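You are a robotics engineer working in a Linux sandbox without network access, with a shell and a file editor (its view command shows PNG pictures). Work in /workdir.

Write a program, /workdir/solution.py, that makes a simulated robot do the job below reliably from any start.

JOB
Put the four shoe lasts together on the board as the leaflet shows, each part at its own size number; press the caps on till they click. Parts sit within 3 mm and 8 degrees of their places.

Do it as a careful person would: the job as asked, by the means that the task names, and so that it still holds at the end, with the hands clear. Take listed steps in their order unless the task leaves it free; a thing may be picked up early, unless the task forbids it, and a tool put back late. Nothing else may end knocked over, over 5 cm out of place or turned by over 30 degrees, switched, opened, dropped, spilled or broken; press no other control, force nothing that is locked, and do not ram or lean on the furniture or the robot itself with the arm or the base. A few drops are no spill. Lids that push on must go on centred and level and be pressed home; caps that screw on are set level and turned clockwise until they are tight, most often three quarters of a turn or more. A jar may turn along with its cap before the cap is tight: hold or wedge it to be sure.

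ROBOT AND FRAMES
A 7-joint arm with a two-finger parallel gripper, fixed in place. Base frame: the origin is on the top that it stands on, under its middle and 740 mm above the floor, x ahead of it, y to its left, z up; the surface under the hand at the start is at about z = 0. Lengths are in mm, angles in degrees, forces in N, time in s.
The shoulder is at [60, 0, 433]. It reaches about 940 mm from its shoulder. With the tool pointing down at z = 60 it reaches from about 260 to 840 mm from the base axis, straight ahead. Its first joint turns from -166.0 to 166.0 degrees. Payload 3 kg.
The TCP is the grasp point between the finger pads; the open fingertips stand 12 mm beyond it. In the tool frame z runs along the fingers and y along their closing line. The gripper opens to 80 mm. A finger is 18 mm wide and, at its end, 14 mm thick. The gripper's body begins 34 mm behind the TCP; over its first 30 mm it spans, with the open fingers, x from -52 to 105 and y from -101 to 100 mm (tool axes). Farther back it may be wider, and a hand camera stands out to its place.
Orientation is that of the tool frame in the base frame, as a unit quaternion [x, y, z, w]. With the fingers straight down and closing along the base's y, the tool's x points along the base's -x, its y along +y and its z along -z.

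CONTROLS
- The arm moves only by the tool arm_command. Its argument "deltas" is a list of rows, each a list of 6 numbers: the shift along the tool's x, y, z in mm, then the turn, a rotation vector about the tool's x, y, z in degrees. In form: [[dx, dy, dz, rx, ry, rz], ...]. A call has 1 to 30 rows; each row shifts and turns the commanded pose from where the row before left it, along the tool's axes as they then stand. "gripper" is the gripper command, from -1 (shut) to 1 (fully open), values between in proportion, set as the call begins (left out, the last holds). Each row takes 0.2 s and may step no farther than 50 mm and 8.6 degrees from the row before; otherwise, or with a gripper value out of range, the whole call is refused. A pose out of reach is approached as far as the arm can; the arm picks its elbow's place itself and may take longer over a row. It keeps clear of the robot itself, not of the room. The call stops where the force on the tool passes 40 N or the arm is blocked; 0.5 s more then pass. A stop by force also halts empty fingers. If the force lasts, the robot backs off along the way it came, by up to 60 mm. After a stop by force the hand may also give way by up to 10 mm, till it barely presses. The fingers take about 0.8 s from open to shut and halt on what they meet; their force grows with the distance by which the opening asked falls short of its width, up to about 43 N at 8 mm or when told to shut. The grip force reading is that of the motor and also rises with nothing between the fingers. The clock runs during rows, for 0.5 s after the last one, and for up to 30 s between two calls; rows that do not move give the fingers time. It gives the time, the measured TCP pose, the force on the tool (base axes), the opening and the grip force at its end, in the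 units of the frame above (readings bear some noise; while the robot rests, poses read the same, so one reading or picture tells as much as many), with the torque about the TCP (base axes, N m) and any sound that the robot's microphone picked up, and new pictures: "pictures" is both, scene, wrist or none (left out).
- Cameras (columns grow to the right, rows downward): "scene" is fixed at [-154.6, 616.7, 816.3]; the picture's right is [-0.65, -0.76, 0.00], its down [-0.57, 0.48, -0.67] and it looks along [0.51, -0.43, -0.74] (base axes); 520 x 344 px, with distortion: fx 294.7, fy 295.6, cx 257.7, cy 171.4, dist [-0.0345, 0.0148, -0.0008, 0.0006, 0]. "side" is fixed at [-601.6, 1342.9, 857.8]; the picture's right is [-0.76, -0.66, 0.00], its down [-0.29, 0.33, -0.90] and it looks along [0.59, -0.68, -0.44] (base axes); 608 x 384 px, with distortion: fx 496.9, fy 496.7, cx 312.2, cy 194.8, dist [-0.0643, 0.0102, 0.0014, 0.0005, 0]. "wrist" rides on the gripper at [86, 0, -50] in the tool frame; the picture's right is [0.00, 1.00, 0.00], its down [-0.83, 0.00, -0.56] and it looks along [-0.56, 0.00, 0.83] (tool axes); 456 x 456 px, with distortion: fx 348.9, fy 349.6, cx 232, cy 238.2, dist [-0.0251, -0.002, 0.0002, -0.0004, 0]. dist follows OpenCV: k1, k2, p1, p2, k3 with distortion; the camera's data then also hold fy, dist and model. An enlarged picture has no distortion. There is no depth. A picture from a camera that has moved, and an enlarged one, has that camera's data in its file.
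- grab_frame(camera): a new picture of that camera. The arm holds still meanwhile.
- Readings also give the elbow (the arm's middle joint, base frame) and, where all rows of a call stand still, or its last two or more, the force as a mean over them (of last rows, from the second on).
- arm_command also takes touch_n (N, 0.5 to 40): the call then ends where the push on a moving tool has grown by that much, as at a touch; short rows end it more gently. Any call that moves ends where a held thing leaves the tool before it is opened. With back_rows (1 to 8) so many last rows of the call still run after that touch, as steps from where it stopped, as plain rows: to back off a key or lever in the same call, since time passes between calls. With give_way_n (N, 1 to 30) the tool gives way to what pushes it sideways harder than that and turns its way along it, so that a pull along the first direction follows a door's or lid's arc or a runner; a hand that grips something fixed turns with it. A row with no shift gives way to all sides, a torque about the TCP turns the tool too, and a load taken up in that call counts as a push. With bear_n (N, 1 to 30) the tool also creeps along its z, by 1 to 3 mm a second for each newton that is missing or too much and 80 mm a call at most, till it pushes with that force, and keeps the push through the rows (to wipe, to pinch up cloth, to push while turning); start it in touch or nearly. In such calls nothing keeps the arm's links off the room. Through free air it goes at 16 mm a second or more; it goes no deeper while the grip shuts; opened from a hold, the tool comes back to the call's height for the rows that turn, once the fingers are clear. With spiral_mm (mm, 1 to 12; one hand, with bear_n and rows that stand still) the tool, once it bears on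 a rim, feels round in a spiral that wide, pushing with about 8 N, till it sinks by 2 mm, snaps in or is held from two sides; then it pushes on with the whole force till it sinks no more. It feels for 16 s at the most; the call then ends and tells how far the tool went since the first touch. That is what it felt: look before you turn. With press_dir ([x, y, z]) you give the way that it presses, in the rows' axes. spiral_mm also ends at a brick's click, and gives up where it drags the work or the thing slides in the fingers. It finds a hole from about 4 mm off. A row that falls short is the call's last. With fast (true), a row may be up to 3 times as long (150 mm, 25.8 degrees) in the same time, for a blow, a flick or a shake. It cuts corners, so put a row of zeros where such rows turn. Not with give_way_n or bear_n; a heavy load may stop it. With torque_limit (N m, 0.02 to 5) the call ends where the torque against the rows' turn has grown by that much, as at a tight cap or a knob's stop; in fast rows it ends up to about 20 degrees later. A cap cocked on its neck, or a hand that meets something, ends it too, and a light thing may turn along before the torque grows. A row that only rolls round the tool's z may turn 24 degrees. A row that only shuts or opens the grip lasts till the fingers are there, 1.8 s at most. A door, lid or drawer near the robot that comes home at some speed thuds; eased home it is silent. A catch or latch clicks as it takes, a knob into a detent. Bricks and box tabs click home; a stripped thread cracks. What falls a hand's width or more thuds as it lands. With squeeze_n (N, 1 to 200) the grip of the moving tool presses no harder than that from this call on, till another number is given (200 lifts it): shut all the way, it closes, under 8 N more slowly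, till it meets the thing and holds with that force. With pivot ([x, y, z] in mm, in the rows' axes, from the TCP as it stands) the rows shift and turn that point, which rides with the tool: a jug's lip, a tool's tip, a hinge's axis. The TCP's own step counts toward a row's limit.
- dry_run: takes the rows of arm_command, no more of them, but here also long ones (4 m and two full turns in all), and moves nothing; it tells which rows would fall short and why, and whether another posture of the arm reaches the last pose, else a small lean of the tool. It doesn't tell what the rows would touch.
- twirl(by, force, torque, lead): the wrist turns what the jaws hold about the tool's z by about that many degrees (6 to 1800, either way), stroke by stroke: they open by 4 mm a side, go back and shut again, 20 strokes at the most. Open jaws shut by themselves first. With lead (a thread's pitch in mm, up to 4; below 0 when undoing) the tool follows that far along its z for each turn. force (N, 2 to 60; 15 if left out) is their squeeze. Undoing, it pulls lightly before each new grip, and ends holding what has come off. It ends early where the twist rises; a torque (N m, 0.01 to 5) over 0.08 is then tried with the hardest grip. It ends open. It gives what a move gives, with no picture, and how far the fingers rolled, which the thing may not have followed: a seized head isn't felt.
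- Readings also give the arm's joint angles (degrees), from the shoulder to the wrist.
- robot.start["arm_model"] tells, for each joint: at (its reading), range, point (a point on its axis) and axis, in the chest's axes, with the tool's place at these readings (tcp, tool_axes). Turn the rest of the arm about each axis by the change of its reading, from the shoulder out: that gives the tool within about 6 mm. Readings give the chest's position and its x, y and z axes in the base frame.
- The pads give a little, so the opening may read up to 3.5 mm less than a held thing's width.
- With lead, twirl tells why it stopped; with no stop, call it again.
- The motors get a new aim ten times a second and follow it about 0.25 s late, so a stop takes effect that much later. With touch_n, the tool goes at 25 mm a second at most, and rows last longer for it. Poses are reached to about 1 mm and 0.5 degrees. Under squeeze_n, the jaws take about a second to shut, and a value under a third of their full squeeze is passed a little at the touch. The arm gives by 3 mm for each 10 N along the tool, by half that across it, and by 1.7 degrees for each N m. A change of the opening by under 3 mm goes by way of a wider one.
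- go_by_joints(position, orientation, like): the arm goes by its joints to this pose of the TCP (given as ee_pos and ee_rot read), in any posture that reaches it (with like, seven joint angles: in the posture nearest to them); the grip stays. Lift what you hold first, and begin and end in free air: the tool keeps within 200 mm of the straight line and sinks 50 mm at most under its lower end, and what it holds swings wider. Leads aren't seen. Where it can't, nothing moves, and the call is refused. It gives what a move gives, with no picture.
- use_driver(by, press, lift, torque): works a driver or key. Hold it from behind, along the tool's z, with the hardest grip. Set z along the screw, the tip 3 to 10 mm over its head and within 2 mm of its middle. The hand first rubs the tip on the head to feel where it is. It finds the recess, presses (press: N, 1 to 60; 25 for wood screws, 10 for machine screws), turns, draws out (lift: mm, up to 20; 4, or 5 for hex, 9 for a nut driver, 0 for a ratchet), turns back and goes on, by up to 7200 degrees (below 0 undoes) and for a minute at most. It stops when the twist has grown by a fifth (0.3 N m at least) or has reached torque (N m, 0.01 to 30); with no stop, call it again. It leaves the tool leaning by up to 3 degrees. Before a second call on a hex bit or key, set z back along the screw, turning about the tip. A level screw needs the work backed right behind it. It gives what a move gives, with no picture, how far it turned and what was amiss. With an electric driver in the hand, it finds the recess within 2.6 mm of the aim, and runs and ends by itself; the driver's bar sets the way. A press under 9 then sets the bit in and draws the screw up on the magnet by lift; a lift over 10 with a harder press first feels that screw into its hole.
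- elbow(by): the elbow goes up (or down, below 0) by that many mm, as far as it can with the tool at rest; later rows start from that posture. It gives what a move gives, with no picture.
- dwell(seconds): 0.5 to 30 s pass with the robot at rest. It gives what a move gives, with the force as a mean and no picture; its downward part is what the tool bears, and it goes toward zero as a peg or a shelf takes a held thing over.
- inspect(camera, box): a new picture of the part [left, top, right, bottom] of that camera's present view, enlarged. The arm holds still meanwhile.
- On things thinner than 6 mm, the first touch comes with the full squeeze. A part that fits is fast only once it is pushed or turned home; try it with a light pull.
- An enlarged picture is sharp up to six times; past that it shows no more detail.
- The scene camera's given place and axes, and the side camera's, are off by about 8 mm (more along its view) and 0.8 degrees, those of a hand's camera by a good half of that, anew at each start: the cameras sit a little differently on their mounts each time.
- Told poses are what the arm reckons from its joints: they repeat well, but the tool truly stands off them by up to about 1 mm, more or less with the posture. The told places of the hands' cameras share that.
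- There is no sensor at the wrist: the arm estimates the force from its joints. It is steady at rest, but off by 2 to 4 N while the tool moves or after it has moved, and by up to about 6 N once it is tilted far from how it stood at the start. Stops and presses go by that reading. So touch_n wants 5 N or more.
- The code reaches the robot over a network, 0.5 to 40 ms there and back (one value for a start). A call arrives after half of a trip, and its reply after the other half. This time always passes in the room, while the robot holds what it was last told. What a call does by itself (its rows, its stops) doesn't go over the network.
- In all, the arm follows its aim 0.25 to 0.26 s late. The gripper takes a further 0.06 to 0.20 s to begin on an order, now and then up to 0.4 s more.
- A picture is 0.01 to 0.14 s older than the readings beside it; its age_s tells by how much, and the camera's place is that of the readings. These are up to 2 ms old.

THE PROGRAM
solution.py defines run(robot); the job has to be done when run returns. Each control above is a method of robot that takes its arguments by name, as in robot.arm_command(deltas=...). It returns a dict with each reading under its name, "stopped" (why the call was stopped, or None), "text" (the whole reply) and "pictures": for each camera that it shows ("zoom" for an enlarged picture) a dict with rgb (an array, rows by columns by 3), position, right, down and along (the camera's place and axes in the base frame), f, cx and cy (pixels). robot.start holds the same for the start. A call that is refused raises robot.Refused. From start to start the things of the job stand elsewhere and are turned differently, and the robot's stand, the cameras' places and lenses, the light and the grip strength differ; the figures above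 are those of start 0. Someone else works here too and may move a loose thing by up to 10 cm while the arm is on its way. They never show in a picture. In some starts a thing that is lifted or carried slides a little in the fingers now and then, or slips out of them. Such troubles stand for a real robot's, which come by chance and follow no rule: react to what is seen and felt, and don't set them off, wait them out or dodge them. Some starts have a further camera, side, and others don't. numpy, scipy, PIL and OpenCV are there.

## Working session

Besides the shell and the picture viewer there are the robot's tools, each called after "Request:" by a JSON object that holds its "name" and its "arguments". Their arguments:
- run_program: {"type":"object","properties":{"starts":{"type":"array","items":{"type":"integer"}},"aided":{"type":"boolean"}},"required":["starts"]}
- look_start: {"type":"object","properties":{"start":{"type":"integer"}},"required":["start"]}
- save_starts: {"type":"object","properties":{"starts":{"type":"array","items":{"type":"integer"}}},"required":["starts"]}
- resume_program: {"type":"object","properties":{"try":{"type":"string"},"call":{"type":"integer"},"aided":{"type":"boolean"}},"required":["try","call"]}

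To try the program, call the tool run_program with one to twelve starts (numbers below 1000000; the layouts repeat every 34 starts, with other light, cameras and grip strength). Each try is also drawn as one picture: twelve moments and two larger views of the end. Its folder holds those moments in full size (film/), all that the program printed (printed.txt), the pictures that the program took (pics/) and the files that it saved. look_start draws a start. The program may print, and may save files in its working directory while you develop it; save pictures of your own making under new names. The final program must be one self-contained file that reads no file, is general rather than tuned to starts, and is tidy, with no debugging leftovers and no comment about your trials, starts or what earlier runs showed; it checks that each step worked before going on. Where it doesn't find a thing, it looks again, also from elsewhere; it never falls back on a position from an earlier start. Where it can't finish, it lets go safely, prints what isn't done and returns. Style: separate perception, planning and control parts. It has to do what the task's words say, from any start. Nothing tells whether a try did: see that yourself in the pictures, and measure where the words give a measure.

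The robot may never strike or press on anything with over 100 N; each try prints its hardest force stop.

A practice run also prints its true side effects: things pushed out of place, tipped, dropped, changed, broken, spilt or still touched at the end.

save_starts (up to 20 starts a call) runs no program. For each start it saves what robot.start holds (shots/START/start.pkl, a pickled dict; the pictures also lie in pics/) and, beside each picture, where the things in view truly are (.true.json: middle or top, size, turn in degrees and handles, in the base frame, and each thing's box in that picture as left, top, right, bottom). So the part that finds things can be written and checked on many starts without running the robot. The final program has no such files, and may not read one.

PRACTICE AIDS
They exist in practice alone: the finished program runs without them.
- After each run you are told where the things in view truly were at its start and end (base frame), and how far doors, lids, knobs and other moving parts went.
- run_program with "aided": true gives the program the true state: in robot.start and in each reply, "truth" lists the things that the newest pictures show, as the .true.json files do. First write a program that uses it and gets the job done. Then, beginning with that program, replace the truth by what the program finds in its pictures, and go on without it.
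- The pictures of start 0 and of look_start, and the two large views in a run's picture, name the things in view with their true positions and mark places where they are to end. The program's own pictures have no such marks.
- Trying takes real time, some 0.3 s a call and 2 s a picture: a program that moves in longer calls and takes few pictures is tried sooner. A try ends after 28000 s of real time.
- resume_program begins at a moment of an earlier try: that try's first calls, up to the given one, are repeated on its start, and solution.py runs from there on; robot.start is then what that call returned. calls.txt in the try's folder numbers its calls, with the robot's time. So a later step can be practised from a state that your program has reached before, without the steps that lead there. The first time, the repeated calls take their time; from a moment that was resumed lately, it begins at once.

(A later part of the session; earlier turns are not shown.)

```bash
cd /workdir && cat dev/m2_plan.py
```

```text
# ======================================================================================================================
# Planning
#
# A grasp is the tool's pose in the frame of the thing. A way is a list of tool poses with straight moves between them.
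# A posture is the seven joint angles.
# ======================================================================================================================

OPEN, FINGERTIP = 80.0, 12.0
STAND_OFF = 100.0
ATTEMPTS = 24
DOVETAIL_PLAY = shift(x=0.8)
TWIST_MIDDLE = -JOINT_RANGE[6].mean()
HAND_BOXES = [np.array(box, float) for box in (
    [[-21, -101, -150], [21, 101, -34]],    # palm, with the handle and the cable behind it
    [[-52, -18, -82], [-21, 18, -43]],      # block on the palm
    [[72, -13, -85], [110, 13, -50]],       # camera
    [[21, -13, -99], [82, 13, -68]],        # its stalk
    [[-48, -48, -290], [48, 48, -100]])]    # flange
FOREARM_BOX = np.array([[-55.0, -82.0, -265.0], [55.0, 125.0, 53.0]])
WRIST_BOX = np.array([[0.0, -56.0, -290.0], [136.0, 56.0, -155.0]])


def pointing_down(yaw, pitch=0.0):
    """The tool with its camera looking toward yaw; with pitch above 0 the fingertips lead that way too."""
    return turn(z=yaw) @ turn(y=180.0 - pitch)


def yaw_of(tool):
    return heading(tool[:3, 1]) - 90.0


def bearing_of(tool):
    return heading(tool[:3, 3] - SHOULDER)


def twist_of(tool, near):
    """How far the wrist is wound: the tool's yaw against its bearing from the shoulder."""
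    return near + wrapped(yaw_of(tool) - bearing_of(tool) - near)


def around_shoulder(bearing, radius, height=0.0):
    """A pose at this distance from the first joint's axis, with its x pointing away from it."""
    return shift(*SHOULDER[:2], height) @ turn(z=bearing) @ shift(x=radius)


def line(start, goal, count):
    """The poses of a straight move, without its start."""
    step = difference(start, goal)
    return [stepped(start, step * share) for share in np.linspace(0, 1, count + 1)[1:]]


@lru_cache(maxsize=None)
def board_rim():
    points = box_points(BOARD_BOX * [1, 1, 0.5], 7)
    return points[box_distance(points[:, :2], BOARD_BOX[:, :2]) > -1]


class Obstacles:
    """All that the arm and its load must keep clear of, as points with a margin each."""

    def __init__(self, scene, without=(), margin=3.0):
        sheet = leaflet_points(np.linspace(-0.5, 0.5, 43)[:, None], np.linspace(0, 1, 41)).reshape(-1, 3)
        strut = box_points(np.array([[-LEAFLET_DEPTH, -20.0, 0.0], [-LEAFLET_LEAN + 30, 20.0, 200.0]]), 20)
        foot = box_points(np.array([[-LEAFLET_DEPTH, -LEAFLET_WIDTH / 2, 0.0], [0.0, LEAFLET_WIDTH / 2, 0.0]]), 15)
        trunk = box_points(TRUNK_BOX, 24)
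        groups = [(trunk, 5.0), (box_points(STAND_BOX, 15), 7.0), (box_points(POST_BOX, 25), 20.0),
                  (carry(scene.leaflet, np.vstack([sheet, strut, foot])), margin + 3)]
        groups += [(carry(frame, corners(box)), margin) for frame, box in scene.board_fittings()]
        groups.append((carry(scene.board, board_rim()) - [0, 0, margin], margin))
        groups += [(carry(thing.pose, thing.shape.points), margin) for thing in scene.known() if thing not in without]
        self.points = np.vstack([points for points, _ in groups])
        self.margins = np.concatenate([np.full(len(points), room) for points, room in groups])
        self.arm_margins = np.r_[np.full(len(trunk), -np.inf), self.margins[len(trunk):]]
        self.to_board, self.to_wall, self.wall_margin = inverse(scene.board), inverse(scene.wall), margin + 3
        self.tree = KDTree(self.points)

    def _gap(self, frame, box, margins):
        near = self.tree.query_ball_point(carry(frame, box.mean(axis=0)), np.linalg.norm(box[1] - box[0]) / 2 + 30)
        distances = box_distance(carry(inverse(frame), self.points[near]), box) - margins[near]
        outline = carry(frame, corners(box))
        over_ground = min(outline[:, 2].min(), box_distance(carry(self.to_board, outline), BOARD_BOX).min())
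        return min(distances.min(initial=10.0), carry(self.to_wall, outline)[:, 0].min() - self.wall_margin,
                   5 * (over_ground - 1.0))

    def hand_room(self, tool, opening):
        """The least room (mm) beyond the margins that the hand has."""
        return min(self._gap(tool, box, self.margins) for box in finger_boxes(opening) + HAND_BOXES)

    def thing_room(self, shape, frame):
        """How far the nearest point lies outside a thing that has this pose, with no margin."""
        near = self.tree.query_ball_point(carry(frame, shape.centre), np.linalg.norm(np.ptp(shape.box, axis=0)) / 2)
        points = carry(inverse(frame), self.points[near])
        return (points @ shape.planes[:, :3].T + shape.planes[:, 3]).max(axis=1).min(initial=10.0)

    def wrist_room(self, joints):
        """The least room of forearm and wrist, which the robot keeps off its own trunk by itself."""
        frames, boxes = arm_frames(joints), (FOREARM_BOX, WRIST_BOX)
        return min(min(self._gap(frame, box, self.arm_margins), carry(frame, corners(box))[:, 2].min() - 20.0)
                   for frame, box in zip(frames, boxes))

    def room(self, tool, opening, load=None, joints=None):
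        """The same for hand, wrist and load, which is a held thing's pose in the tool frame and its box."""
        joints = easiest_posture([tool])[1] if joints is None else joints
        if joints is None:
            return -np.inf
        load_room = self._gap(tool @ load[0], load[1], self.margins) if load else np.inf
        return min(self.hand_room(tool, opening), self.wrist_room(joints), load_room)


def strain(joints):
    """How awkward a posture is, by its swung elbow, its wound wrist and the joints near their ends."""
    margin = np.minimum(joints - JOINT_RANGE[:, 0], JOINT_RANGE[:, 1] - joints)
    cost = (joints[..., 2] / 60) ** 2 + (joints[..., 4] / 100) ** 2 + ((np.maximum(0, 10 - margin) / 6) ** 2).sum(-1)
    return np.where((margin > 1.5).all(axis=-1), cost, np.inf)


def easiest_posture(way):
    """The least strain with which the arm can follow a way, and the posture at its end (None if it can't)."""
    options = np.array([postures(tool) for tool in way])
    cost = strain(options).max(axis=0)
    return cost.min(), options[-1, cost.argmin()] if np.isfinite(cost.min()) else None


def postures_along(joints, way):
    """The postures in which the arm will follow a way by itself: each is the nearest to the one before."""
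    for tool in way:
        options = postures(tool)
        distances = np.linalg.norm(options - joints, axis=1)
        if np.isfinite(distances).any():
            joints = options[np.nanargmin(distances + 1e3 * np.isinf(strain(options)))]
        yield joints


def wrist_clears(joints, way, obstacles):
    """Whether wrist and forearm have room all along a way that starts from this posture."""
    needed = min(0.0, obstacles.wrist_room(joints) - 1.0)
    return all(obstacles.wrist_room(posture) >= needed for posture in postures_along(joints, way))


def swings(start, goal, twists):
    """Ways round the shoulder from start to goal, the most direct one first. twists: the wrist's at both ends."""
    first, last = (np.array([bearing_of(tool), np.linalg.norm((tool[:3, 3] - SHOULDER)[:2]), tool[2, 3], twist, share])
                   for tool, twist, share in zip((start, goal), twists, (0, 1)))
    leans = [turn(z=-yaw_of(tool)) @ pose(rotation=tool[:3, :3]) for tool in (start, goal)]
    lean = difference(*leans)
    for height, radii in itertools.product((0, 170, 230, 310, 390), ((0, 900), (330, 900), (330, 500), (330, 380))):
        ends = [np.r_[end[0], np.clip(end[1], *radii), max(end[2], height), end[3:]] for end in (first, last)]
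        way = []
        for one, other in itertools.pairwise([first, *ends, last]):
            span = other - one
            length = np.linalg.norm([np.radians(span[0]) * max(one[1], other[1]), span[1], span[2]])
            angle = np.hypot(span[0] + span[3], np.linalg.norm(lean[3:]) * span[4])
            count = int(np.ceil(max(length / 44, angle / 8) - 1e-6))
            way += [around_shoulder(*station[:3]) @ turn(z=station[3]) @ stepped(leans[0], lean * station[4])
                    for station in np.linspace(one, other, count + 1)[1:]]
        yield way or [goal]


def free_swings(joints, goal, obstacles, opening, load=None):
    """A few swings from a posture to a pose that are within reach and have room all the way."""
    start = tool_of(joints)
    twist = twist_of(start, -joints[4] - joints[6])
    needed = min(0.0, obstacles.room(start, opening, load, joints), obstacles.room(goal, opening, load)) - 1.0
    windings = sorted(twist_of(goal, TWIST_MIDDLE) + np.array([-360, 0, 360]), key=lambda end: abs(end - TWIST_MIDDLE))
    for end in (end for end in windings if abs(end - TWIST_MIDDLE) < 200):
        yield from itertools.islice((way for way in swings(start, goal, (twist, end))
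                                     if all(obstacles.room(tool, opening, load) >= needed for tool in way)), 2)


def cut_up(start, goal, step):
    """The postures from one to another, without the first, so close that no joint turns by more than the step."""
    return np.linspace(start, goal, int(np.ceil(np.abs(goal - start).max() / step)) + 1)[1:]


def joints_have_room(joints, goal, obstacles, opening, load):
    """Whether the arm can go by its joints from one posture to another with room all the way."""
    needed = min(0.0, obstacles.room(tool_of(joints), opening, load, joints)) - 1.0
    return goal is not None and all(obstacles.room(tool_of(between), opening, load, between) >= needed
                                    for between in cut_up(joints, goal, 4))


def relaxed_postures(joints, obstacles, opening, load=None):
    """Easy postures nearby to which the arm can go by its joints."""
    start = tool_of(joints)
    twist = np.clip(twist_of(start, -joints[4] - joints[6]), -100, 190)
    bearing = np.clip(bearing_of(start), -120, 120)
    for radius, height in ((np.linalg.norm((start[:3, 3] - SHOULDER)[:2]), 170), (370, 190), (360, 280), (380, 420)):
        tool = around_shoulder(bearing, np.clip(radius, 360, 600), max(height, start[2, 3]))
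        _, goal = easiest_posture([tool @ pointing_down(twist)])
        if joints_have_room(joints, goal, obstacles, opening, load):
            yield goal


def entry_postures(joints, way, obstacles, opening, load=None):
    """Postures above the start of a way that suit all of that way, and to which the arm can go by its joints."""
    needed = min(0.0, obstacles.room(way[0], opening, load)) - 1.0
    for rise in (40, 120, 200, 280):
        ascent = line(way[0], shift(z=rise) @ way[0], rise // 40)
        _, goal = easiest_posture([way[-1], ascent[-1]])
        if (all(obstacles.room(tool, opening, load) >= needed for tool in ascent)
                and joints_have_room(joints, goal, obstacles, opening, load)):
            yield goal


@dataclass
class Grasp:
    """With aside, the hand comes down off centre along its closing line and the near finger draws the thing in."""
    tool: np.ndarray
    opening: float
    width: float
    cost: float
    aside: float = 0.0

    def at(self, frame):
        """The tool pose for taking a thing that has this pose."""
        return frame @ self.tool @ shift(y=self.aside)


def pinch(position, yaw, pitch):
    """The tool whose fingertips meet at this position."""
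    return shift(*position) @ pointing_down(yaw, pitch) @ shift(z=-FINGERTIP)


def cap_grasps():
    for yaw, pitch in itertools.product(range(0, 360, 10), (0, -15, 15, -30, 30)):
        slant = np.sin(np.radians(pitch))
        tool = pinch((0, 0, 2.2 + (9 - 7 * abs(slant)) * abs(slant)), yaw, pitch) @ shift(x=-7 * slant)
        yield Grasp(tool, 40.0, 2 * CAP_RADIUS, abs(pitch) / 10)


def part_grasps(kind, size):
    """Grasps across the part, best low down and near its centre of mass, with the camera facing the joint."""
    length, height = last_length(size), joint_height(size)
    if kind == HEEL:
        spots = [(-0.19 * length, height - below, cost) for below, cost in ((32, 0), (27, 0.7), (21, 1.6))]
        spots.append((-13.0, height - 26, 2))
        stances = list(itertools.product((180, 0), (0, -15, 15, -30, 30)))
    else:
        spots = [(0.135 * length, height / 2 - 11.2, 0), (0.135 * length, height / 3 + 2, 4.5)]
        stances = [(0, pitch) for pitch in (0, -15, 15, -30)]
    for (x, z, cost), (yaw, pitch), room in itertools.product(spots, stances, (18.0, 9.0)):
        _, half, _, top, _, exponent = last_profile(size, JOINT + (x + np.array([0.0, 9.0])) / length)
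        width = 2 * (half * (1 - (z / top) ** exponent) ** (1 / exponent)).max()
        yield Grasp(pinch((x, 0, z), yaw, pitch), min(OPEN, 2 * half.max() + room), width,
                    cost + abs(pitch) / 10 + 2 * (yaw != stances[0][0]) + (room < 18))


@lru_cache(maxsize=None)
def fitting_grasps(kind, size):
    """The grasps on an upright thing with which it can be assembled."""
    return list(cap_grasps() if kind == CAP else part_grasps(kind, size))


def pinch_lines(thing):
    """Lines along which the fingers can close on a thing: a point, a direction and a cost."""
    if thing.kind == CAP:
        directions = [(turn(z=yaw) @ turn(x=roll))[:3, 1] for yaw in range(0, 180, 10) for roll in (0, 8, -8)]
        return [(thing.centre, direction, 6 * abs(direction @ thing.pose[:3, 2])) for direction in directions]
    length, height = last_length(thing.size), joint_height(thing.size)
    if thing.kind == HEEL:
        points = [((-0.19 * length, 0, 0.38 * height), 0), ((-13, 0, 0.5 * height), 2.5)]
        turns = [(0, 0, 0), (0, 90, 0.5), (90, 0, 3), (10, 0, 2), (20, 0, 3), (0, 20, 4)]
    else:
        points = [((0.2 * length, -1, 12), 0), ((0.1 * length, 0, 14), 2), ((0.33 * length, -1, 8), 2.5)]
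        turns = [(0, 0, 0), (90, 0, 1.5), (10, 0, 1), (20, 0, 1.5), (40, 0, 2.5), (0, 18, 4), (0, 35, 6)]
    turns += [(-roll, -yaw, cost) for roll, yaw, cost in turns if (roll + yaw) % 90]
    return [(carry(thing.pose, point), (thing.pose @ turn(x=roll, z=yaw))[:3, 1], aside + askew)
            for point, aside in points for roll, yaw, askew in turns]


@lru_cache(maxsize=None)
def hand_corners(opening):
    return np.vstack([corners(box) for box in finger_boxes(opening) + HAND_BOXES])


def deepest_grasp(thing, aim, ground, room):
    """The grasp nearest to a tool pose that the ground and the thing's own bulk allow; None if it is too shallow."""
    skin = carry(inverse(aim) @ thing.pose, thing.shape.skin)
    grasps = []
    for x in (0.0, -4.0, 4.0, -8.0, 8.0):
        between, beneath = (skin[np.abs(skin[:, 0] - x) < half] for half in (10.5, 24.0))
        near = between[np.abs(between[:, 2]) < FINGERTIP, 1]
        y = (near.min() + near.max()) / 2
        opening = min(OPEN, round(2 * np.abs(between[between[:, 2] < FINGERTIP + 2, 1] - y).max() + room))
        hand = carry(aim @ shift(x, y), hand_corners(opening))
        sunk = (ground(hand - 10 * aim[:3, 2]) + 1.8 - hand[:, 2]).max()
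        z = min(0.0, sunk / aim[2, 2], beneath[:, 2].min() - HAND_BOXES[0][1, 2] - 2.5)
        held = between[np.abs(between[:, 2] - z - 2) < 10, 1]
        if z > (-13.0 if thing.kind == CAP else -22.0) and opening > np.ptp(near) + 6 and len(held):
            cost = np.hypot(x, z) / 7 + (thing.kind == CAP) * max(0.0, -9.0 - z)
            grasps.append(Grasp(inverse(thing.pose) @ aim @ shift(x, y, z), opening, np.ptp(held), cost))
    return min(grasps, key=lambda grasp: grasp.cost, default=None)


def loose_grasps(thing, ground):
    """Grasps from all sides on a thing in any attitude, which serve for moving it or setting it upright."""
    rooms = (20.0, 7.0 if thing.kind == CAP else 10.0)
    for point, across, cost in pinch_lines(thing):
        if abs(across[2]) > 0.42:
            continue
        for side, pitch, room in itertools.product((1, -1), range(-50, 36, 5), rooms):
            aim = shift(*point) @ pointing_down(heading(side * across) - 90)
            aim = aim @ turn(x=-np.degrees(np.arcsin(side * across[2]))) @ turn(y=-pitch)
            if grasp := deepest_grasp(thing, aim, ground, room):
                grasp.cost += cost + abs(pitch) / 30 + 3 * abs(across[2]) + (room < 20)
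                yield grasp
                spare = (OPEN - grasp.opening) / 2
                for aside in (-spare, spare) if room < 20 and spare > 4 else ():
                    yield Grasp(grasp.tool, OPEN, grasp.width, grasp.cost + 2, aside)


@lru_cache(maxsize=None)
def hand_leans():
    """Directions in the tool frame that can be made to point down."""
    return np.array([(turn(y=pitch) @ turn(x=roll))[:3, 2]
                     for pitch, roll in itertools.product(range(-70, 71, 5), range(-48, 49, 8))])


@lru_cache(maxsize=None)
def toppling(shape):
    """A tree of directions in a shape's frame, and the likely cost of how it ends when let go with each one down."""
    cube = box_points(np.outer([-12, 12], [1, 1, 1]), 1)
    tree = KDTree(unit(cube[np.abs(cube).max(axis=1) > 11.5]))
    heights = ((shape.hull - shape.mass) @ tree.data.T).max(axis=0)
    near = tree.query(tree.data, 25)[1]
    lower = near[np.arange(tree.n), heights[near[:, :9]].argmin(axis=1)]
    for _ in range(7):
        lower = lower[lower]
    tilt = np.degrees(np.arccos(-tree.data[lower, 2]))
    return tree, np.where(tilt < 20, 0.0, 4 + tilt / 10)[near].mean(axis=1)


def landings(shape, in_hand, opening):
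    """Costs and poses over the origin in which a held thing can be let go: best upright, or tipping over to that."""
    downs = np.vstack([hand_leans() @ in_hand[:3, :3], [0, 0, -1]])
    lowest, hand = ((points @ downs.T).max(axis=0)
                    for points in (shape.points, carry(inverse(in_hand), hand_corners(opening))))
    drop = np.maximum(0.0, hand + 3.0 - lowest)
    tree, outcomes = toppling(shape)
    tilt, lean = np.degrees(np.arccos(np.clip([-downs[:, 2], downs @ in_hand[2, :3]], -1, 1)))
    costs = outcomes[tree.query(downs)[1]] + np.minimum(tilt, 90) / 12 + drop / 4 + (lean / 45) ** 3
    for best in costs.argsort():
        frame = levelling(downs[best])
        yield costs[best], shift(*-carry(frame, shape.mass)[:2], lowest[best] + drop[best]) @ frame


def backed_off(tool):
    return tool @ shift(z=-STAND_OFF)


def approach(tool):
    """The way straight in to a pose from its stand-off."""
    return [backed_off(tool)] + line(backed_off(tool), tool, 4)


def lift(thing, tool, opening, obstacles):
    """The way out from a grasp: up, as little as gives room for what follows, then back along the fingers."""
    def room(step):
        load_room = obstacles.thing_room(thing.shape, step @ inverse(tool) @ thing.pose) - 2
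        return min(0.0, obstacles.hand_room(step, opening), load_room)

    ways = ([shift(z=rise) @ tool, shift(z=rise) @ backed_off(tool)] for rise in (10, 25, 45, 65))
    return max(ways, key=lambda way: min(map(room, line(tool, way[0], 3)[1:] + line(*way, 8))))


def approach_cost(tool, opening, obstacles, slack=2.5):
    """The cost of going straight in to a pose: high where the hand cuts into the margins, infinite beyond slack."""
    way, room = approach(tool), 0.0
    for step in way[::-1]:
        room = min(room, obstacles.hand_room(step, opening))
        if room < -slack:
            return np.inf
    cost, joints = easiest_posture(way[::2])
    return 0.6 * cost - 2 * room if joints is not None and obstacles.wrist_room(joints) >= 0 else np.inf


def goal_of(scene, thing):
    """Where a thing is to end. A heel has some play about its peg, which the forepart is to take out."""
    if thing.kind == HEEL:
        return scene.lane(thing.size)
    heel, peg = scene.thing(HEEL, thing.size).pose, shift(x=peg_x(thing.size))
    if thing.kind == FOREPART:
        return pose((heel @ peg)[:3, 3], scene.board[:3, :3]) @ inverse(peg) @ DOVETAIL_PLAY
    return heel @ seat_on_heel(thing.size)


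def is_at_place(scene, thing):
    """A heel that stands upright near its place can only be on its peg; the others are measured against it."""
    if not thing.upright or not (thing.kind == HEEL or scene.thing(HEEL, thing.size).placed):
        return False
    error = np.linalg.norm(thing.centre - carry(goal_of(scene, thing), thing.shape.centre))
    return error < (6.0 if thing.kind == HEEL else 2.2)


def things_due(scene):
    """The things of the leaflet's earliest unfinished step that are still worth trying, the least troublesome first."""
    left = [thing for thing in scene.things if not thing.placed and thing.failures < ATTEMPTS
            and (thing.kind == HEEL or scene.thing(HEEL, thing.size).placed)]
    return sorted((thing for thing in left if thing.kind == left[0].kind), key=lambda thing: thing.failures)


def goals_for(scene, thing, tool_in_thing):
    """The poses in which a held thing may end: a cap may be turned about its pin to suit the hand."""
    if thing.kind != CAP:
        return [goal_of(scene, thing)]
    return [goal_of(scene, thing) @ turn(z=yaw - yaw_of(tool_in_thing)) for yaw in (180, 0, 135, 225, 90, 270)]


def best_first(options, extra_cost):
    """The options of (cost, option) pairs by their cost plus an extra one, which is only worked out when needed."""
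    queue = [(cost, number, False, option) for number, (cost, option) in enumerate(options)]
    heapq.heapify(queue)
    while queue:
        cost, number, complete, option = heapq.heappop(queue)
        if complete:
            yield option
        elif np.isfinite(cost := cost + extra_cost(option)):
            heapq.heappush(queue, (cost, number, True, option))


def repeats(thing, tool):
    """How often the hand has already come to a thing in about this pose, which is given in the thing's frame."""
    return sum((np.abs(tool - tried) < [0.2, 0.2, 0.2, 4.0]).all() for tried in thing.tried)


def pick_plans(scene, thing, fitting, obstacles=None):
    """Grasps with which the thing can be taken and then assembled (if fitting) or set down; the best one first."""
    obstacles = obstacles or Obstacles(scene, without=[thing])

    def effort(grasp):
        cost = approach_cost(grasp.at(thing.pose), grasp.opening, obstacles)
        if not np.isfinite(cost):
            return cost
        if not fitting:
            return cost + next(landings(thing.shape, inverse(grasp.tool), grasp.width + 20))[0]
        costs = (approach_cost(goal @ grasp.tool, grasp.width + 10, obstacles, slack=1.5)
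                 for goal in goals_for(scene, thing, grasp.tool))
        return cost + next(filter(np.isfinite, costs), np.inf)

    if fitting:
        grasps = fitting_grasps(thing.kind, thing.size) if thing.upright else []
    else:
        grasps = loose_grasps(thing, scene.ground)
    return best_first([(grasp.cost + 2.5 * repeats(thing, grasp.tool), grasp) for grasp in grasps], effort)


def blockers(scene, thing):
    """The loose neighbours without any one of which the thing could be taken."""
    for other in scene.known(but=thing):
        if (not other.placed and np.linalg.norm(other.centre - thing.centre) < 200
                and next(pick_plans(scene, thing, False, Obstacles(scene, without=[thing, other])), None)):
            yield other


def escapes(scene, thing, obstacles):
    """Costs and shifts by which a thing can slide from a tight place toward open ground."""
    tall = KDTree(obstacles.points[obstacles.points[:, 2] > 3 * BOARD_TOP, :2])
    needed = min(0.0, obstacles.thing_room(thing.shape, thing.pose)) - 2.0

    def fits(slide):
        return (obstacles.thing_room(thing.shape, shift(*slide) @ thing.pose) > needed
                and scene.off_table(thing.centre + slide) < max(30.0, scene.off_table(thing.centre)))

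    def cost(slide):
        return np.linalg.norm(slide) / 50 - min(90.0, tall.query((thing.centre + slide)[:2])[0]) / 6

    for ahead in circle(24) @ scene.board[:3, :3].T:
        slides = list(itertools.takewhile(fits, np.outer(range(10, 330, 10), ahead)))
        yield from ((cost(slide), slide) for slide in slides[3::4] if cost(slide) < cost(0 * slide))


def pusher(thing, ahead, rotation, ground):
    """The tool that stands behind a thing with shut fingers, ready to push through its centre of mass."""
    mass, hull = carry(thing.pose, thing.shape.mass), carry(thing.pose, thing.shape.hull)
    tool = shift(*mass) @ rotation @ shift(z=-FINGERTIP)
    tips = carry(tool, np.vstack([corners(box) for box in finger_boxes(0.0)[::2]]))
    back = (tips @ ahead).max() - (hull @ ahead).min() + 6.0
    return shift(z=max(mass[2] - 2.0, ground(mass) + 2.5) - tips[:, 2].min()) @ shift(*-back * ahead) @ tool


def shoves(scene, thing):
    """Tool poses at the start and at the end of pushes that free a thing which no grasp reaches; the best first."""
    around, along = Obstacles(scene), Obstacles(scene, without=[thing])
    stances = list(itertools.product(range(0, 360, 30), range(-40, 31, 10), (0, -15, 15)))
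    options = []
    for cost, slide in sorted(escapes(scene, thing, along), key=lambda escape: escape[0])[:30]:
        for yaw, pitch, roll in stances:
            start = pusher(thing, unit(slide), pointing_down(heading(slide) + yaw, pitch) @ turn(x=roll), scene.ground)
            askew = (abs(pitch) + abs(roll)) / 20 + 2 * (yaw % 90 > 0)
            again = 2.5 * repeats(thing, inverse(thing.pose) @ start)
            options.append((cost + askew + again, (start, shift(*slide) @ start)))

    def effort(ends):
        cost = approach_cost(ends[0], 0.0, around)
        if np.isfinite(cost) and all(along.hand_room(tool, 0.0) > -2.0 for tool in line(*ends, 12)):
            return cost + approach_cost(ends[1], 0.0, along)
        return np.inf

    return best_first(options, effort)


def free_spots(scene, thing):
    """Spots on the table with room all round, turned so that the thing is handy there; near ones first."""
    others = Obstacles(scene, without=[thing]).points[:, :2]
    others = np.vstack([others, carry(scene.board, box_points(BOARD_BOX, 30))[:, :2]])
    needed, spots = np.linalg.norm(np.ptp(thing.shape.hull[:, :2], axis=0)) / 2 + 12, []
    for angle, radius in itertools.product(range(-120, 121, 4), range(320, 660, 25)):
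        frame = around_shoulder(angle, radius)
        room = np.linalg.norm(others - frame[:2, 3], axis=1).min()
        if room > needed and scene.off_table(frame[:3, 3]) < 15:
            spots.append((np.linalg.norm(frame[:3, 3] - thing.centre) + abs(radius - 450) - 6 * min(room, 140), frame))
    ahead = 180 * (thing.kind == HEEL)
    return [frame @ turn(z=yaw + ahead) for _, frame in sorted(spots, key=lambda spot: spot[0])[:20:2]
            for yaw in (90, 135, 45, 180, 0, -45, -90)]


def search_places(last_seen):
    """Points to look at for a missing thing and the sides to look from: where it was, then all over the table."""
    near = [] if last_seen is None else [(last_seen, side) for side in (0, 180, 90, -90)]
    rings = ((420, 0, range(120, -121, -40)), (190, 180, range(-100, 101, 50)), (720, 0, range(125, -126, -25)),
             (420, 120, range(-100, 101, 40)))
    return near + [(around_shoulder(bearing, radius)[:3, 3], side)
                   for radius, side, bearings in rings for bearing in bearings]


def viewpoints(point, distance, yaws, obstacles):
    """Tool poses from which the camera has a point in the middle of its picture, the handiest first."""
    tools = []
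    for yaw, pitch in itertools.product(yaws, (-15, 0, -30, 15)):
        camera = pointing_down(yaw, pitch) @ TOLD_MOUNT
        tool = shift(*(point - distance * camera[:3, 2] - camera[:3, 3])) @ pointing_down(yaw, pitch)
        cramped = max(0.0, 270 - np.linalg.norm((tool[:3, 3] - SHOULDER)[:2])) / 15
        tools.append((abs(pitch + 10) / 10 + abs(wrapped(yaw - yaws[0])) / 60 + cramped, tool))

    def effort(tool):
        return easiest_posture([tool])[0] if obstacles.room(tool, OPEN) >= 0 else np.inf

    return best_first(tools, effort)
```

```bash
cd /workdir && cat dev/m3_ctrl.py
```

```text
# ======================================================================================================================
# Control
# ======================================================================================================================

IN_HAND = np.array([3.0, 0.5, 3.0, 0.7, 6.0, 0.7])
SURVEY_HEIGHT, CARRY_HEIGHT = 460.0, 105.0
EMPTY = 8.0
ROWS = 30
OUT_OF_REACH = "out of reach"


class Trouble(Exception):
    """A step did not work."""


def grip_command(opening):
    return 2 * min(opening, OPEN) / OPEN - 1


class Arm:
    """Moves, grips and looks. Keeps track of the commanded pose, since the robot takes steps relative to it."""

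    def __init__(self, robot):
        self.robot = robot
        self.mount_error, self.gains = np.zeros(6), np.ones(3)
        self._read(robot.start)
        self.aim = self.pose

    def _read(self, reply):
        self.reply = reply
        self.pose = pose(reply["ee_pos"], Rotation.from_quat(reply["ee_rot"]).as_matrix())
        self.opening, self.joints = reply["width"], np.array(reply["joint angles"])
        self.heard = " ".join(row for row in reply["text"].splitlines() if row.startswith("heard"))

    def _rows(self, way):
        return [difference(one, other).tolist() for one, other in itertools.pairwise([self.aim] + way)]

    def reaches(self, way):
        """Ask the robot, in as many rows as it takes at once, since long rows may jump to another posture."""
        count = max(1, ROWS // len(way))
        steps = [step for ends in itertools.pairwise([self.aim] + way) for step in line(*ends, count)]
        stride = int(np.ceil(len(steps) / ROWS))
        try:
            text = self.robot.dry_run(deltas=self._rows(steps[::-stride][::-1]))["text"]
        except self.robot.Refused:
            return False
        if "every row is in reach" not in text: log(" DRY", self.joints, len(way), way[-1][:3, 3], text[-230:])  #DEV
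        return "every row is in reach" in text

    def take_posture(self, goal):
        """Go by the joints, in legs so short that the robot has no cause for a detour. Returns if it got there."""
        for joints in cut_up(self.joints, goal, 40):
            tool = tool_of(joints)
            q0, t0 = self.joints, self.reply["time"]  #DEV
            try:
                self._read(self.robot.go_by_joints(position=tool[:3, 3].tolist(), like=joints.tolist(),
                                                   orientation=Rotation.from_matrix(tool[:3, :3]).as_quat().tolist()))
            except self.robot.Refused:
                log(" REFUSED", self.joints, joints, tool[:3, 3])  #DEV
                return False
            dev_swing(self, q0, t0, joints)  #DEV
            self.aim = self.pose if self.reply["stopped"] else tool
            if self.reply["stopped"]:
                raise Trouble(f"the arm stopped: {self.reply['stopped']}")
        return True

    def follow(self, way, **options):
        """Go through the poses and settle. Returns why the arm stopped on the way, or None."""
        steps = []
        for one, other in itertools.pairwise([self.aim] + way):
            step = difference(one, other)
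            steps += line(one, other, int(max(np.linalg.norm(step[:3]) / 49, np.linalg.norm(step[3:]) / 8.5)) + 1)
        steps.append(steps[-1])
        for first in range(0, len(steps), ROWS):
            part = steps[first:first + ROWS]
            self._read(self.robot.arm_command(deltas=self._rows(part), **options))
            self.aim = part[-1]
            if self.reply["stopped"] or OUT_OF_REACH in self.reply["text"]:
                self.aim = self.pose
                log(" STOP", self.joints.round(), self.reply["ee_pos"], self.reply["contact_force"], self.opening, (self.reply["stopped"] or self.reply["text"][-200:])[:70])  #DEV
                return self.reply["stopped"] or OUT_OF_REACH
        return None

    def move(self, way, **options):
        stop = self.follow(way, **options)
        if stop:
            raise Trouble(f"the arm stopped: {stop}")

    def withdraw(self, way):
        """Go as far along a way as the arm reaches."""
        stop = self.follow(way)
        if stop not in (None, OUT_OF_REACH):
            raise Trouble(f"the arm stopped: {stop}")

    def grip(self, opening):
        self._read(self.robot.arm_command(deltas=[[0.0] * 6] * 2, gripper=grip_command(opening)))

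    def look(self):
        view = View(self.robot.grab_frame(camera="wrist")["pictures"]["wrist"], self.opening)
        view.calibrate(self.mount_error)
        view.balance(self.gains)
        self.aim = self.pose = view.tool
        keep(self, view)  #DEV
        return view


class Job:
    def __init__(self, robot):
        self.arm = Arm(robot)
        self.scene = None
        self.current, self.held, self.in_hand = None, None, None

    # ---- Getting about -----------------------------------------------------------------------------------------------

    def surroundings(self):
        """The obstacles, the opening and the load for a move through free air."""
        load = (self.in_hand, self.held.shape.box) if self.held else None
        return Obstacles(self.scene, without=[self.held], margin=10.0), self.arm.opening, load

    def relax(self):
        """Undo the swing of elbow and wrist that the arm gathers in long moves and in tight places."""
        arm = self.arm
        for _ in range(2):
            if abs(arm.joints[2]) < 35 and abs(arm.joints[4]) < 50:
                return
            log(" relax", arm.joints, arm.pose[:3, 3])  #DEV
            goal = next(relaxed_postures(arm.joints, *self.surroundings()), None)
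            if goal is None or not arm.take_posture(goal):
                roomy = around_shoulder(bearing_of(arm.pose), 360, max(arm.pose[2, 3], 200))
                way = next(free_swings(arm.joints, pose(roomy[:3, 3], arm.pose[:3, :3]), *self.surroundings()), None)
                log(" relax by way of", way and way[-1][:3, 3])  #DEV
                arm.withdraw(way or [arm.pose])

    def can_follow(self, way):
        obstacles = Obstacles(self.scene, without=[self.held], margin=0.0)
        if not wrist_clears(self.arm.joints, way, obstacles): log(" WRIST no", way[-1][:3, 3], np.array([obstacles.wrist_room(q) for q in postures_along(self.arm.joints, way)]).round().astype(int))  #DEV
        return wrist_clears(self.arm.joints, way, obstacles) and self.arm.reaches(way)

    def swing_to(self, way):
        """Go to the first pose of a way if the arm can follow the rest from there. Returns whether it did."""
        self.relax()
        for swing in free_swings(self.arm.joints, way[0], *self.surroundings()):
            if self.can_follow(swing + way[1:]):
                self.arm.move(swing)
                return len(way) == 1 or self.can_follow(way[1:])
        return False

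    def fold_to(self, way):
        """The same by the joints, for a way that needs a posture into which the arm doesn't swing by itself."""
        self.relax()
        goal = next(entry_postures(self.arm.joints, way, *self.surroundings()), None)
        log(" fold", self.arm.joints, goal, way[-1][:3, 3])  #DEV
        if goal is None or not self.arm.take_posture(goal) or not self.can_follow(way):
            return False
        self.arm.move(way[:1])
        return self.can_follow(way[1:])

    def first_in_reach(self, options, way_of, most=8):
        """Go to the start of the way of the first option that the arm can follow. Returns that option, or None."""
        options, again = itertools.tee(options)
        for go_to, option in itertools.chain(zip([self.swing_to] * most, options), zip([self.fold_to] * 3, again)):
            if go_to(way_of(option)):
                return option
        return None

    def looks_at(self, point, distance, sides, leeway=40):
        """Pictures of a point from those of these sides that the camera can get to; side 0 is the robot's."""
        if self.arm.opening < OPEN - 5:
            self.arm.grip(OPEN)
        for side in sides:
            yaws = heading(point - SHOULDER) + side + np.array(sorted(range(-leeway, leeway + 1, 20), key=abs))
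            tools = itertools.islice(viewpoints(point, distance, yaws, Obstacles(self.scene, margin=25.0)), 6)
            if any(self.swing_to([tool]) for tool in tools):
                yield self.arm.look()

    # ---- Finding things ----------------------------------------------------------------------------------------------

    def survey(self):
        """Sweep the table from high up, find the board and the leaflet, and calibrate the camera on the board."""
        arm = self.arm
        arm.withdraw([shift(z=SURVEY_HEIGHT - arm.pose[2, 3]) @ arm.pose])
        side = 1 if arm.joints[0] < 0 else -1
        views = []
        for pitch, bearings in ((-20, np.linspace(-102, 102, 7)), (-5, np.linspace(85, -85, 6))):
            for bearing in side * bearings:
                tool = around_shoulder(bearing, 385, SURVEY_HEIGHT) @ pointing_down(0, pitch)
                arm.withdraw(next(swings(arm.pose, tool, (twist_of(arm.pose, -arm.joints[6]), 0))))
                views.append(arm.look())
            arm.gains = grey_gains(views)
            for view in views:
                view.balance(arm.gains)
            board = rough_board(views)
            if board is not None:
                break
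        else:
            raise Trouble("the board was not found")
        board, arm.mount_error, _ = fit_board_and_mount(views, board, arm.mount_error)
        leaflet = find_leaflet(views, board)
        self.scene = Scene(board, leaflet, find_wall(views, leaflet))
        self.scene.find_parts(views, 0.55)
        middle = carry(board, [10.0, 0.0, 0.0])
        front = heading(-board[:3, 0]) - heading(middle - SHOULDER)
        views += self.looks_at(middle, 310, front + np.array([0, 90, 180]), leeway=20)
        board, arm.mount_error, agreeing = fit_board_and_mount(views, board, arm.mount_error)
        log("mount", arm.mount_error, agreeing, len(views), board[:2, 3], heading(board[:, 0]))  #DEV
        if agreeing < 600:
            raise Trouble("the outlines on the board were not recognised")
        leaflet = find_leaflet(views, board)
        self.scene = Scene(board, leaflet, find_wall(views, leaflet))
        self.scene.find_parts(views, 0.55)
        self.scene.note_table(self.scene.known())
        self.scene.find_caps(views)
        log("missing", [str(t) for t in self.scene.missing()])  #DEV

    def search(self, thing):
        """Look for a missing thing, and examine from three sides whatever might be it."""
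        places, thing.last_seen, examined = search_places(thing.last_seen), None, []
        thing.failures += 0.25
        for point, side in places:
            for view in self.looks_at(point, 380, [side], leeway=160):
                self.scene.update(view)
                leads = sorted(self.scene.leads(view, thing), key=lambda lead: np.linalg.norm(lead - point))
                log("search", thing, point, thing.pose is not None, np.array(leads).ravel())  #DEV
                for lead in leads:
                    if thing.pose is None and sum(np.linalg.norm(lead - other) < 40 for other in examined) < 2:
                        sides = 30 * len(examined) + np.array([0, 110, -100, 180, 55, -50])
                        self.scene.identify([view, *itertools.islice(self.looks_at(lead, 290, sides), 3)], lead)
                        examined.append(lead)
            if thing.pose is not None:
                thing.placed = is_at_place(self.scene, thing)
                return
        thing.failures += ATTEMPTS / 2
        raise Trouble("it was not found")

    def confirm(self, thing, views=()):
        """Check that the thing is at its place, from further sides if these pictures leave a doubt."""
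        scene, heel = self.scene, self.scene.thing(HEEL, thing.size)
        for view in itertools.chain(views, self.looks_at(thing.centre, 240, (0, 90, -90))):
            if thing is not heel:
                scene.follow(view, heel)
            thing.placed = scene.follow(view, thing) and is_at_place(scene, thing)
            log(" confirm", thing, thing.placed, difference(goal_of(scene, thing), thing.pose), np.linalg.norm(thing.centre - carry(goal_of(scene, thing), thing.shape.centre)))  #DEV
            if thing.placed:
                return
        thing.lose(upset=True)
        raise Trouble("it does not sit at its place")

    # ---- Taking and letting go ---------------------------------------------------------------------------------------

    def reach_for(self, thing, fitting):
        """Go to the stand-off of the best grasp that the arm reaches. Returns that grasp, or None."""
        grasps = pick_plans(self.scene, thing, fitting)
        return self.first_in_reach(grasps, lambda grasp: approach(grasp.at(thing.pose))[::2])

    def check_before_taking(self, thing, grasp):
        """See from the stand-off that the thing still lies as it did, and that the way to it is free."""
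        scene, planned, view = self.scene, thing.pose, self.arm.look()
        scene.update(view)
        if thing.pose is not None and thing.kind == CAP and not thing.upright:
            thing.pose = scene.right_way_round([view], thing, thing.pose)
        if thing.pose is None or np.abs(difference(planned, thing.pose)).max() > 12:
            raise Trouble("it is no longer where it was")
        match = scene.match([view], thing, thing.pose)
        log(" hover", difference(planned, thing.pose), match.support, match.in_sight, self.arm.joints)  #DEV
        if match.in_sight > 0.3 and match.support < (0.5 if thing.kind == CAP else 0.62):
            thing.lose(upset=True)
            raise Trouble("it does not lie as it seemed to")
        if approach_cost(grasp.at(thing.pose), grasp.opening, Obstacles(scene, without=[thing]), slack=4.0) == np.inf:
            thing.tried.append(grasp.tool)
            raise Trouble("something is in the way")

    def take(self, thing, grasp):
        """From the stand-off, close the fingers on the thing and lift it."""
        arm, scene = self.arm, self.scene
        log("take", thing, thing.pose[:3, 3], "tilt", tilt_of(thing.pose), "cost", grasp.cost, "lean", 180 - tilt_of(grasp.at(thing.pose)), "t", arm.reply["time"])  #DEV
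        self.check_before_taking(thing, grasp)
        tool = grasp.at(thing.pose)
        way_out = lift(thing, tool, grasp.width, Obstacles(scene, without=[thing]))
        thing.tried.append(grasp.tool)
        arm.grip(grasp.opening)
        arm.move([backed_off(tool), tool @ shift(z=-70)])
        arm.move([tool], touch_n=12)
        match = scene.match([arm.look()], thing, thing.pose, reaches=(4, 2, 1.5))
        log(" at grasp", difference(thing.pose, match.pose), match.support, match.in_sight, difference(tool, arm.pose))  #DEV
        if match.in_sight > 0.3:
            if match.support < 0.3 or np.abs(difference(thing.pose, match.pose)).max() > 6:
                raise Trouble("it is not between the fingers")
            thing.pose = match.pose
        in_hand = inverse(grasp.tool)
        in_hand[[0, 2], 3] = (inverse(arm.pose) @ thing.pose)[[0, 2], 3]
        arm.grip(0.0)
        log(" width", arm.opening, grasp.width, arm.reply["gripper_force"])  #DEV
        if arm.opening < EMPTY or abs(arm.opening - grasp.width) > 12:
            raise Trouble("the fingers did not close on it")
        self.held, self.in_hand = thing, in_hand
        scene.note_table([thing])
        arm.withdraw(way_out)

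    def shove(self, thing):
        """Push a thing out of a tight place with the shut fingers. Returns whether there was a way to."""
        arm = self.arm
        arm.grip(0.0)
        push = self.first_in_reach(shoves(self.scene, thing), lambda ends: approach(ends[0])[::2] + line(*ends, 3))
        if push:
            start, end = push
            log("shove", thing, start[:3, 3], end[:3, 3], "lean", 180 - tilt_of(start), "t", arm.reply["time"])  #DEV
            thing.tried.append(inverse(thing.pose) @ start)
            arm.move([start @ shift(z=-60)])
            arm.move([start], touch_n=12)
            arm.follow([end], touch_n=20)
            thing.lose(upset=True, near=thing.centre + arm.pose[:3, 3] - start[:3, 3])
            arm.withdraw([backed_off(arm.pose)])
        return bool(push)

    def measure_load(self, view):
        """Measure how the held thing sits in the fingers. Returns whether it was recognised."""
        thing, tool = self.held, view.tool
        slack = IN_HAND * (0.5 if thing.kind == CAP else 1)
        slides = itertools.product((0, 6, -6), (0, 6, 12, -6), (0, 12, -12, 24, -24))
        best = Match(tool @ self.in_hand)
        for x, z, pitch in sorted(slides, key=lambda slide: np.linalg.norm(np.multiply(slide, [1.2, 1, 0.5]))):
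            start = tool @ shift(x, 0, z + FINGERTIP) @ turn(y=pitch) @ shift(z=-FINGERTIP) @ self.in_hand
            match = self.scene.match([view], thing, start, slack=slack, axes=tool[:3, :3], reaches=(5, 2.5, 1.5, 1.5))
            if match.support > best.support + 0.1 and match.in_sight > (0.25 if x or z or pitch else 0.12):
                best = match
            if best.support > (0.55 if thing.kind == CAP else 0.8):
                break
        log(" in hand", difference(tool @ self.in_hand, best.pose), best.support, best.in_sight, self.arm.opening)  #DEV
        if best.support > 0.45:
            thing.pose, self.in_hand = best.pose, inverse(tool) @ best.pose
        return best.support > 0.45

    def check_load(self, goal):
        """Take a picture, and see in it that the held thing can still be brought to its goal. Returns the picture."""
        view, obstacles = self.arm.look(), Obstacles(self.scene, without=[self.held], margin=0.0)
        if not self.measure_load(view) or approach_cost(self.holding(goal), view.opening + 10, obstacles) == np.inf:
            raise Trouble("it has shifted in the fingers")
        return view

    def holding(self, frame):
        """The tool pose that brings the held thing to this pose."""
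        return frame @ inverse(self.in_hand)

    def load_error(self, frame):
        return difference(frame, self.arm.pose @ self.in_hand)

    def bring_over(self, goals, opening, ahead=0.0):
        """Carry the held thing to above the first of the goals that is in reach, and return that goal."""
        obstacles = Obstacles(self.scene, without=[self.held], margin=0.0)

        def descent(goal):
            high = shift(z=max(45.0, CARRY_HEIGHT - goal[2, 3])) @ goal @ shift(x=ahead)
            return [self.holding(high), self.holding(goal)]

        free = (goal for goal in goals if approach_cost(self.holding(goal), opening, obstacles, slack=1.0) < np.inf)
        reached = self.first_in_reach(free, descent, most=40)
        if reached is None:
            raise Trouble("no place for it is in reach")
        return reached

    def release(self, frame, play=12.0):
        """Open, and back out from the thing that now has this pose."""
        self.held.pose, self.held = frame, None
        self.arm.grip(self.arm.opening + play)
        self.arm.withdraw([backed_off(self.arm.pose)])

    def set_down(self):
        """Put the held thing on a free spot of the table, as nearly upright as the hand allows."""
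        arm, thing = self.arm, self.held
        self.measure_load(arm.look())
        spots, best = free_spots(self.scene, thing), landings(thing.shape, self.in_hand, arm.opening + 20)
        goals = (spot @ landing for _, landing in itertools.islice(best, 0, 60, 12) for spot in spots)
        goal = self.bring_over(goals, arm.opening + 20)
        log(" set down", thing, goal[:3, 3], heading(goal[:, 0]), "tilt", tilt_of(goal), "lean", 180 - tilt_of(self.holding(goal)))  #DEV
        arm.move([self.holding(shift(z=22) @ goal)])
        arm.follow([self.holding(shift(z=-2) @ goal)], touch_n=10)
        thing.pose = goal
        self.let_go()

    def let_go(self):
        """Open wide and back out from a thing that may tip over."""
        thing, self.held = self.held, None
        thing.lose(upset=True)
        self.arm.grip(self.arm.opening + 20)
        self.arm.follow([backed_off(self.arm.pose)])

    # ---- The three steps of the leaflet ------------------------------------------------------------------------------

    def fit_heel(self, heel):
        """Lower the heel over its peg."""
        arm, scene = self.arm, self.scene
        hover = shift(z=PEG_BOX[1, 2] + 8)
        goal = self.bring_over([goal_of(scene, heel)], arm.opening + 10)
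        self.check_load(goal)
        for offset in ((0, 0), (0, 0), (1.2, 0), (-1.2, 0), (0, 1.2), (0, -1.2)):
            arm.move([self.holding(goal @ hover)])
            view = self.check_load(goal)
            board = board_in_view(view, scene.board, view.clutter(scene.known()))
            log(" board", difference(scene.board, board), arm.joints)  #DEV
            goal = board @ shift(y=LANE_Y[heel.size])
            arm.move([self.holding(goal @ shift(*offset, -4) @ hover)])
            arm.follow([self.holding(goal @ shift(*offset, -0.7))], touch_n=12)
            self.check_load(goal)
            log(" seated", self.load_error(goal), arm.reply["contact_force"])  #DEV
            if self.load_error(goal)[2] < 6:
                return self.seat(goal)
            arm.move([shift(z=hover[2, 3] - self.load_error(goal)[2]) @ arm.pose])
        raise Trouble("it does not go on its peg")

    def fit_forepart(self, forepart):
        """Slide the forepart's tenon down the dovetail of its heel."""
        arm, scene = self.arm, self.scene
        heel, top = scene.thing(HEEL, forepart.size), joint_height(forepart.size)
        hover = shift(22, 0, top + 6)
        goal = self.bring_over([goal_of(scene, forepart)], arm.opening + 10, ahead=hover[0, 3])
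        self.check_load(goal)
        for offset in ((0.5, 0), (1.5, 0), (2.3, 0), (1.0, 0.9), (1.0, -0.9), (-0.5, 0), (3.1, 0)):
            arm.move([self.holding(goal @ hover)])
            view = self.check_load(goal)
            if not scene.follow(view, heel):
                heel.lose(upset=True)
                raise Trouble("its heel is not seen on the peg")
            goal, joint = goal_of(scene, forepart), heel.pose @ DOVETAIL_PLAY
            for height in (6, 3, 0.8):
                arm.move([self.holding(joint @ shift(*offset, top + height))])
                arm.look()
            arm.follow([self.holding(joint @ shift(*offset, top - 7.5))], touch_n=10)
            self.check_load(goal)
            log(" entry", self.load_error(joint @ shift(z=top)), arm.reply["contact_force"], "askew", difference(goal, joint))  #DEV
            if self.load_error(joint)[2] < top - 5.5 and self.slide_down(joint @ shift(z=top - 25), goal):
                return self.seat(goal)
            arm.move([shift(z=top + 8 - self.load_error(goal)[2]) @ arm.pose])
        raise Trouble("it does not go into the dovetail")

    def slide_down(self, halfway, goal):
        """Lower a forepart in the dovetail, and rock it where it binds. Returns whether it got most of the way."""
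        for rock in (-2.5, 2.5, 0.0):
            self.arm.follow([self.holding(halfway), self.holding(goal @ shift(z=5))], touch_n=15)
            if self.load_error(goal)[2] < 15:
                return True
            self.check_load(goal)
            log(" binds", self.load_error(goal))  #DEV
            halfway = goal @ shift(z=self.load_error(goal)[2] + 3) @ turn(y=rock)
        return False

    def seat(self, goal):
        """Lower the held part the rest of its way, let go, and check that it is at its place."""
        part = self.held
        for touch in (12, 20):
            self.arm.follow([self.holding(goal @ shift(z=-0.5))], touch_n=touch)
            log(" down", self.load_error(goal), self.arm.reply["contact_force"])  #DEV
            if self.load_error(goal)[2] < 2:
                break
        self.release(goal)
        self.confirm(part, [self.arm.look()])

    def fit_cap(self, cap):
        """Press the cap on its pin till it clicks."""
        arm, scene = self.arm, self.scene
        hover = shift(z=PIN_HEIGHT + 22)
        goal = self.bring_over(goals_for(scene, cap, inverse(self.in_hand)), arm.opening + 10)
        for depth in (9, 12, 14):
            arm.move([self.holding(goal @ hover)])
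            seat = scene.match([self.check_load(goal)], Thing(SEAT, cap.size), goal, reaches=(5, 3, 1.5, 1))
            log(" seat", difference(goal, seat.pose), seat.support, seat.in_sight)  #DEV
            goal = seat.pose if seat.support > 0.5 else goal
            arm.move([self.holding(goal @ shift(z=PIN_HEIGHT + 3))])
            arm.follow([self.holding(goal @ shift(z=-depth))], touch_n=32)
            log(" pressed", self.load_error(goal), arm.reply["contact_force"], arm.heard)  #DEV
            if "snap" in arm.heard or "click" in arm.heard:
                arm.follow([self.holding(goal)])
                self.release(goal)
                return self.confirm(cap, [arm.look()])
        raise Trouble("it does not click")

    # ---- The whole job -----------------------------------------------------------------------------------------------

    def advance(self, due):
        """Assemble one of the things that are due or, if none is ready for that, make one ready."""
        scene = self.scene
        for self.current in scene.missing():
            if self.current.last_seen is not None:
                return self.search(self.current)
        wanted = [thing for thing in scene.strays() if thing.failures < ATTEMPTS / 2][:1] or due
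        for self.current in wanted:
            grasp = self.current in due and self.current.pose is not None and self.reach_for(self.current, fitting=True)
            if grasp:
                self.take(self.current, grasp)
                return {HEEL: self.fit_heel, FOREPART: self.fit_forepart, CAP: self.fit_cap}[self.held.kind](self.held)
        thing = self.current = wanted[0]
        thing.failures += 1
        if thing.pose is None:
            return self.search(thing)
        for loose in itertools.chain([thing], blockers(scene, thing)):
            grasp = self.reach_for(loose, fitting=False)
            if grasp:
                self.take(loose, grasp)
                return self.set_down()
        if not self.shove(thing):
            thing.failures += ATTEMPTS / 6
            thing.lose(upset=True)
            raise Trouble("the hand does not get at it")

    def recover(self):
        """Get to a state with empty fingers in free air, and see what lies below."""
        arm = self.arm
        for _ in range(3):
            with suppress(Trouble):
                if self.held and arm.opening > EMPTY:
                    arm.withdraw([shift(z=max(0.0, CARRY_HEIGHT - (arm.pose @ self.in_hand)[2, 3])) @ arm.pose])
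                    self.set_down()
        if self.held and arm.opening > EMPTY:
            arm.follow([shift(z=-arm.pose[2, 3]) @ arm.pose], touch_n=10)
            self.held.pose = arm.pose @ self.in_hand
            self.let_go()
        elif self.held:
            if self.held.failures < ATTEMPTS / 6:
                self.held.tried.pop()  # one slip does not yet speak against a grasp
            self.held.lose(upset=True, near=arm.pose[:3, 3] * [1, 1, 0])
            self.held = None
        elif arm.reply["gripper_force"] > 5:
            arm.grip(max(arm.opening, 30) + 10)
        arm.follow([arm.pose @ shift(z=min(0.0, arm.pose[2, 3] - 135))])
        self.scene.update(arm.look())

    def attempt(self, action, *arguments):
        try:
            action(*arguments)
        except Trouble as trouble:
            print(f"{self.current}: {trouble}")
            log(f"TROUBLE {self.current}: {trouble}")  #DEV
            self.current.failures += 1
            self.recover()

    def inspect(self):
        """Look at each last once more. Returns whether all that was assembled is still at its place."""
        placed = [thing for thing in self.scene.things if thing.placed]
        for size in SIZES:
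            views = list(self.looks_at(carry(self.scene.lane(size), [0.0, 0.0, 30.0]), 260, [0], leeway=160))
            for self.current in (thing for thing in placed if thing.size == size):
                if self.current.kind == HEEL or self.scene.thing(HEEL, size).placed:
                    self.attempt(self.confirm, self.current, views)
        return all(thing.placed for thing in placed)

    def work(self):
        self.survey()
        for _ in range(3):
            while due := things_due(self.scene):
                self.attempt(self.advance, due)
            if self.inspect():
                break


def run(robot):
    job = Job(robot)
    try:
        job.work()
    except Trouble as trouble:
        print(trouble)
    finally:  #DEV
        dump(job)  #DEV
    left = [str(thing) for thing in job.scene.things if not thing.placed] if job.scene else ["everything"]
    print("Not done: " + ", ".join(left) if left else "All four lasts are together.")
```

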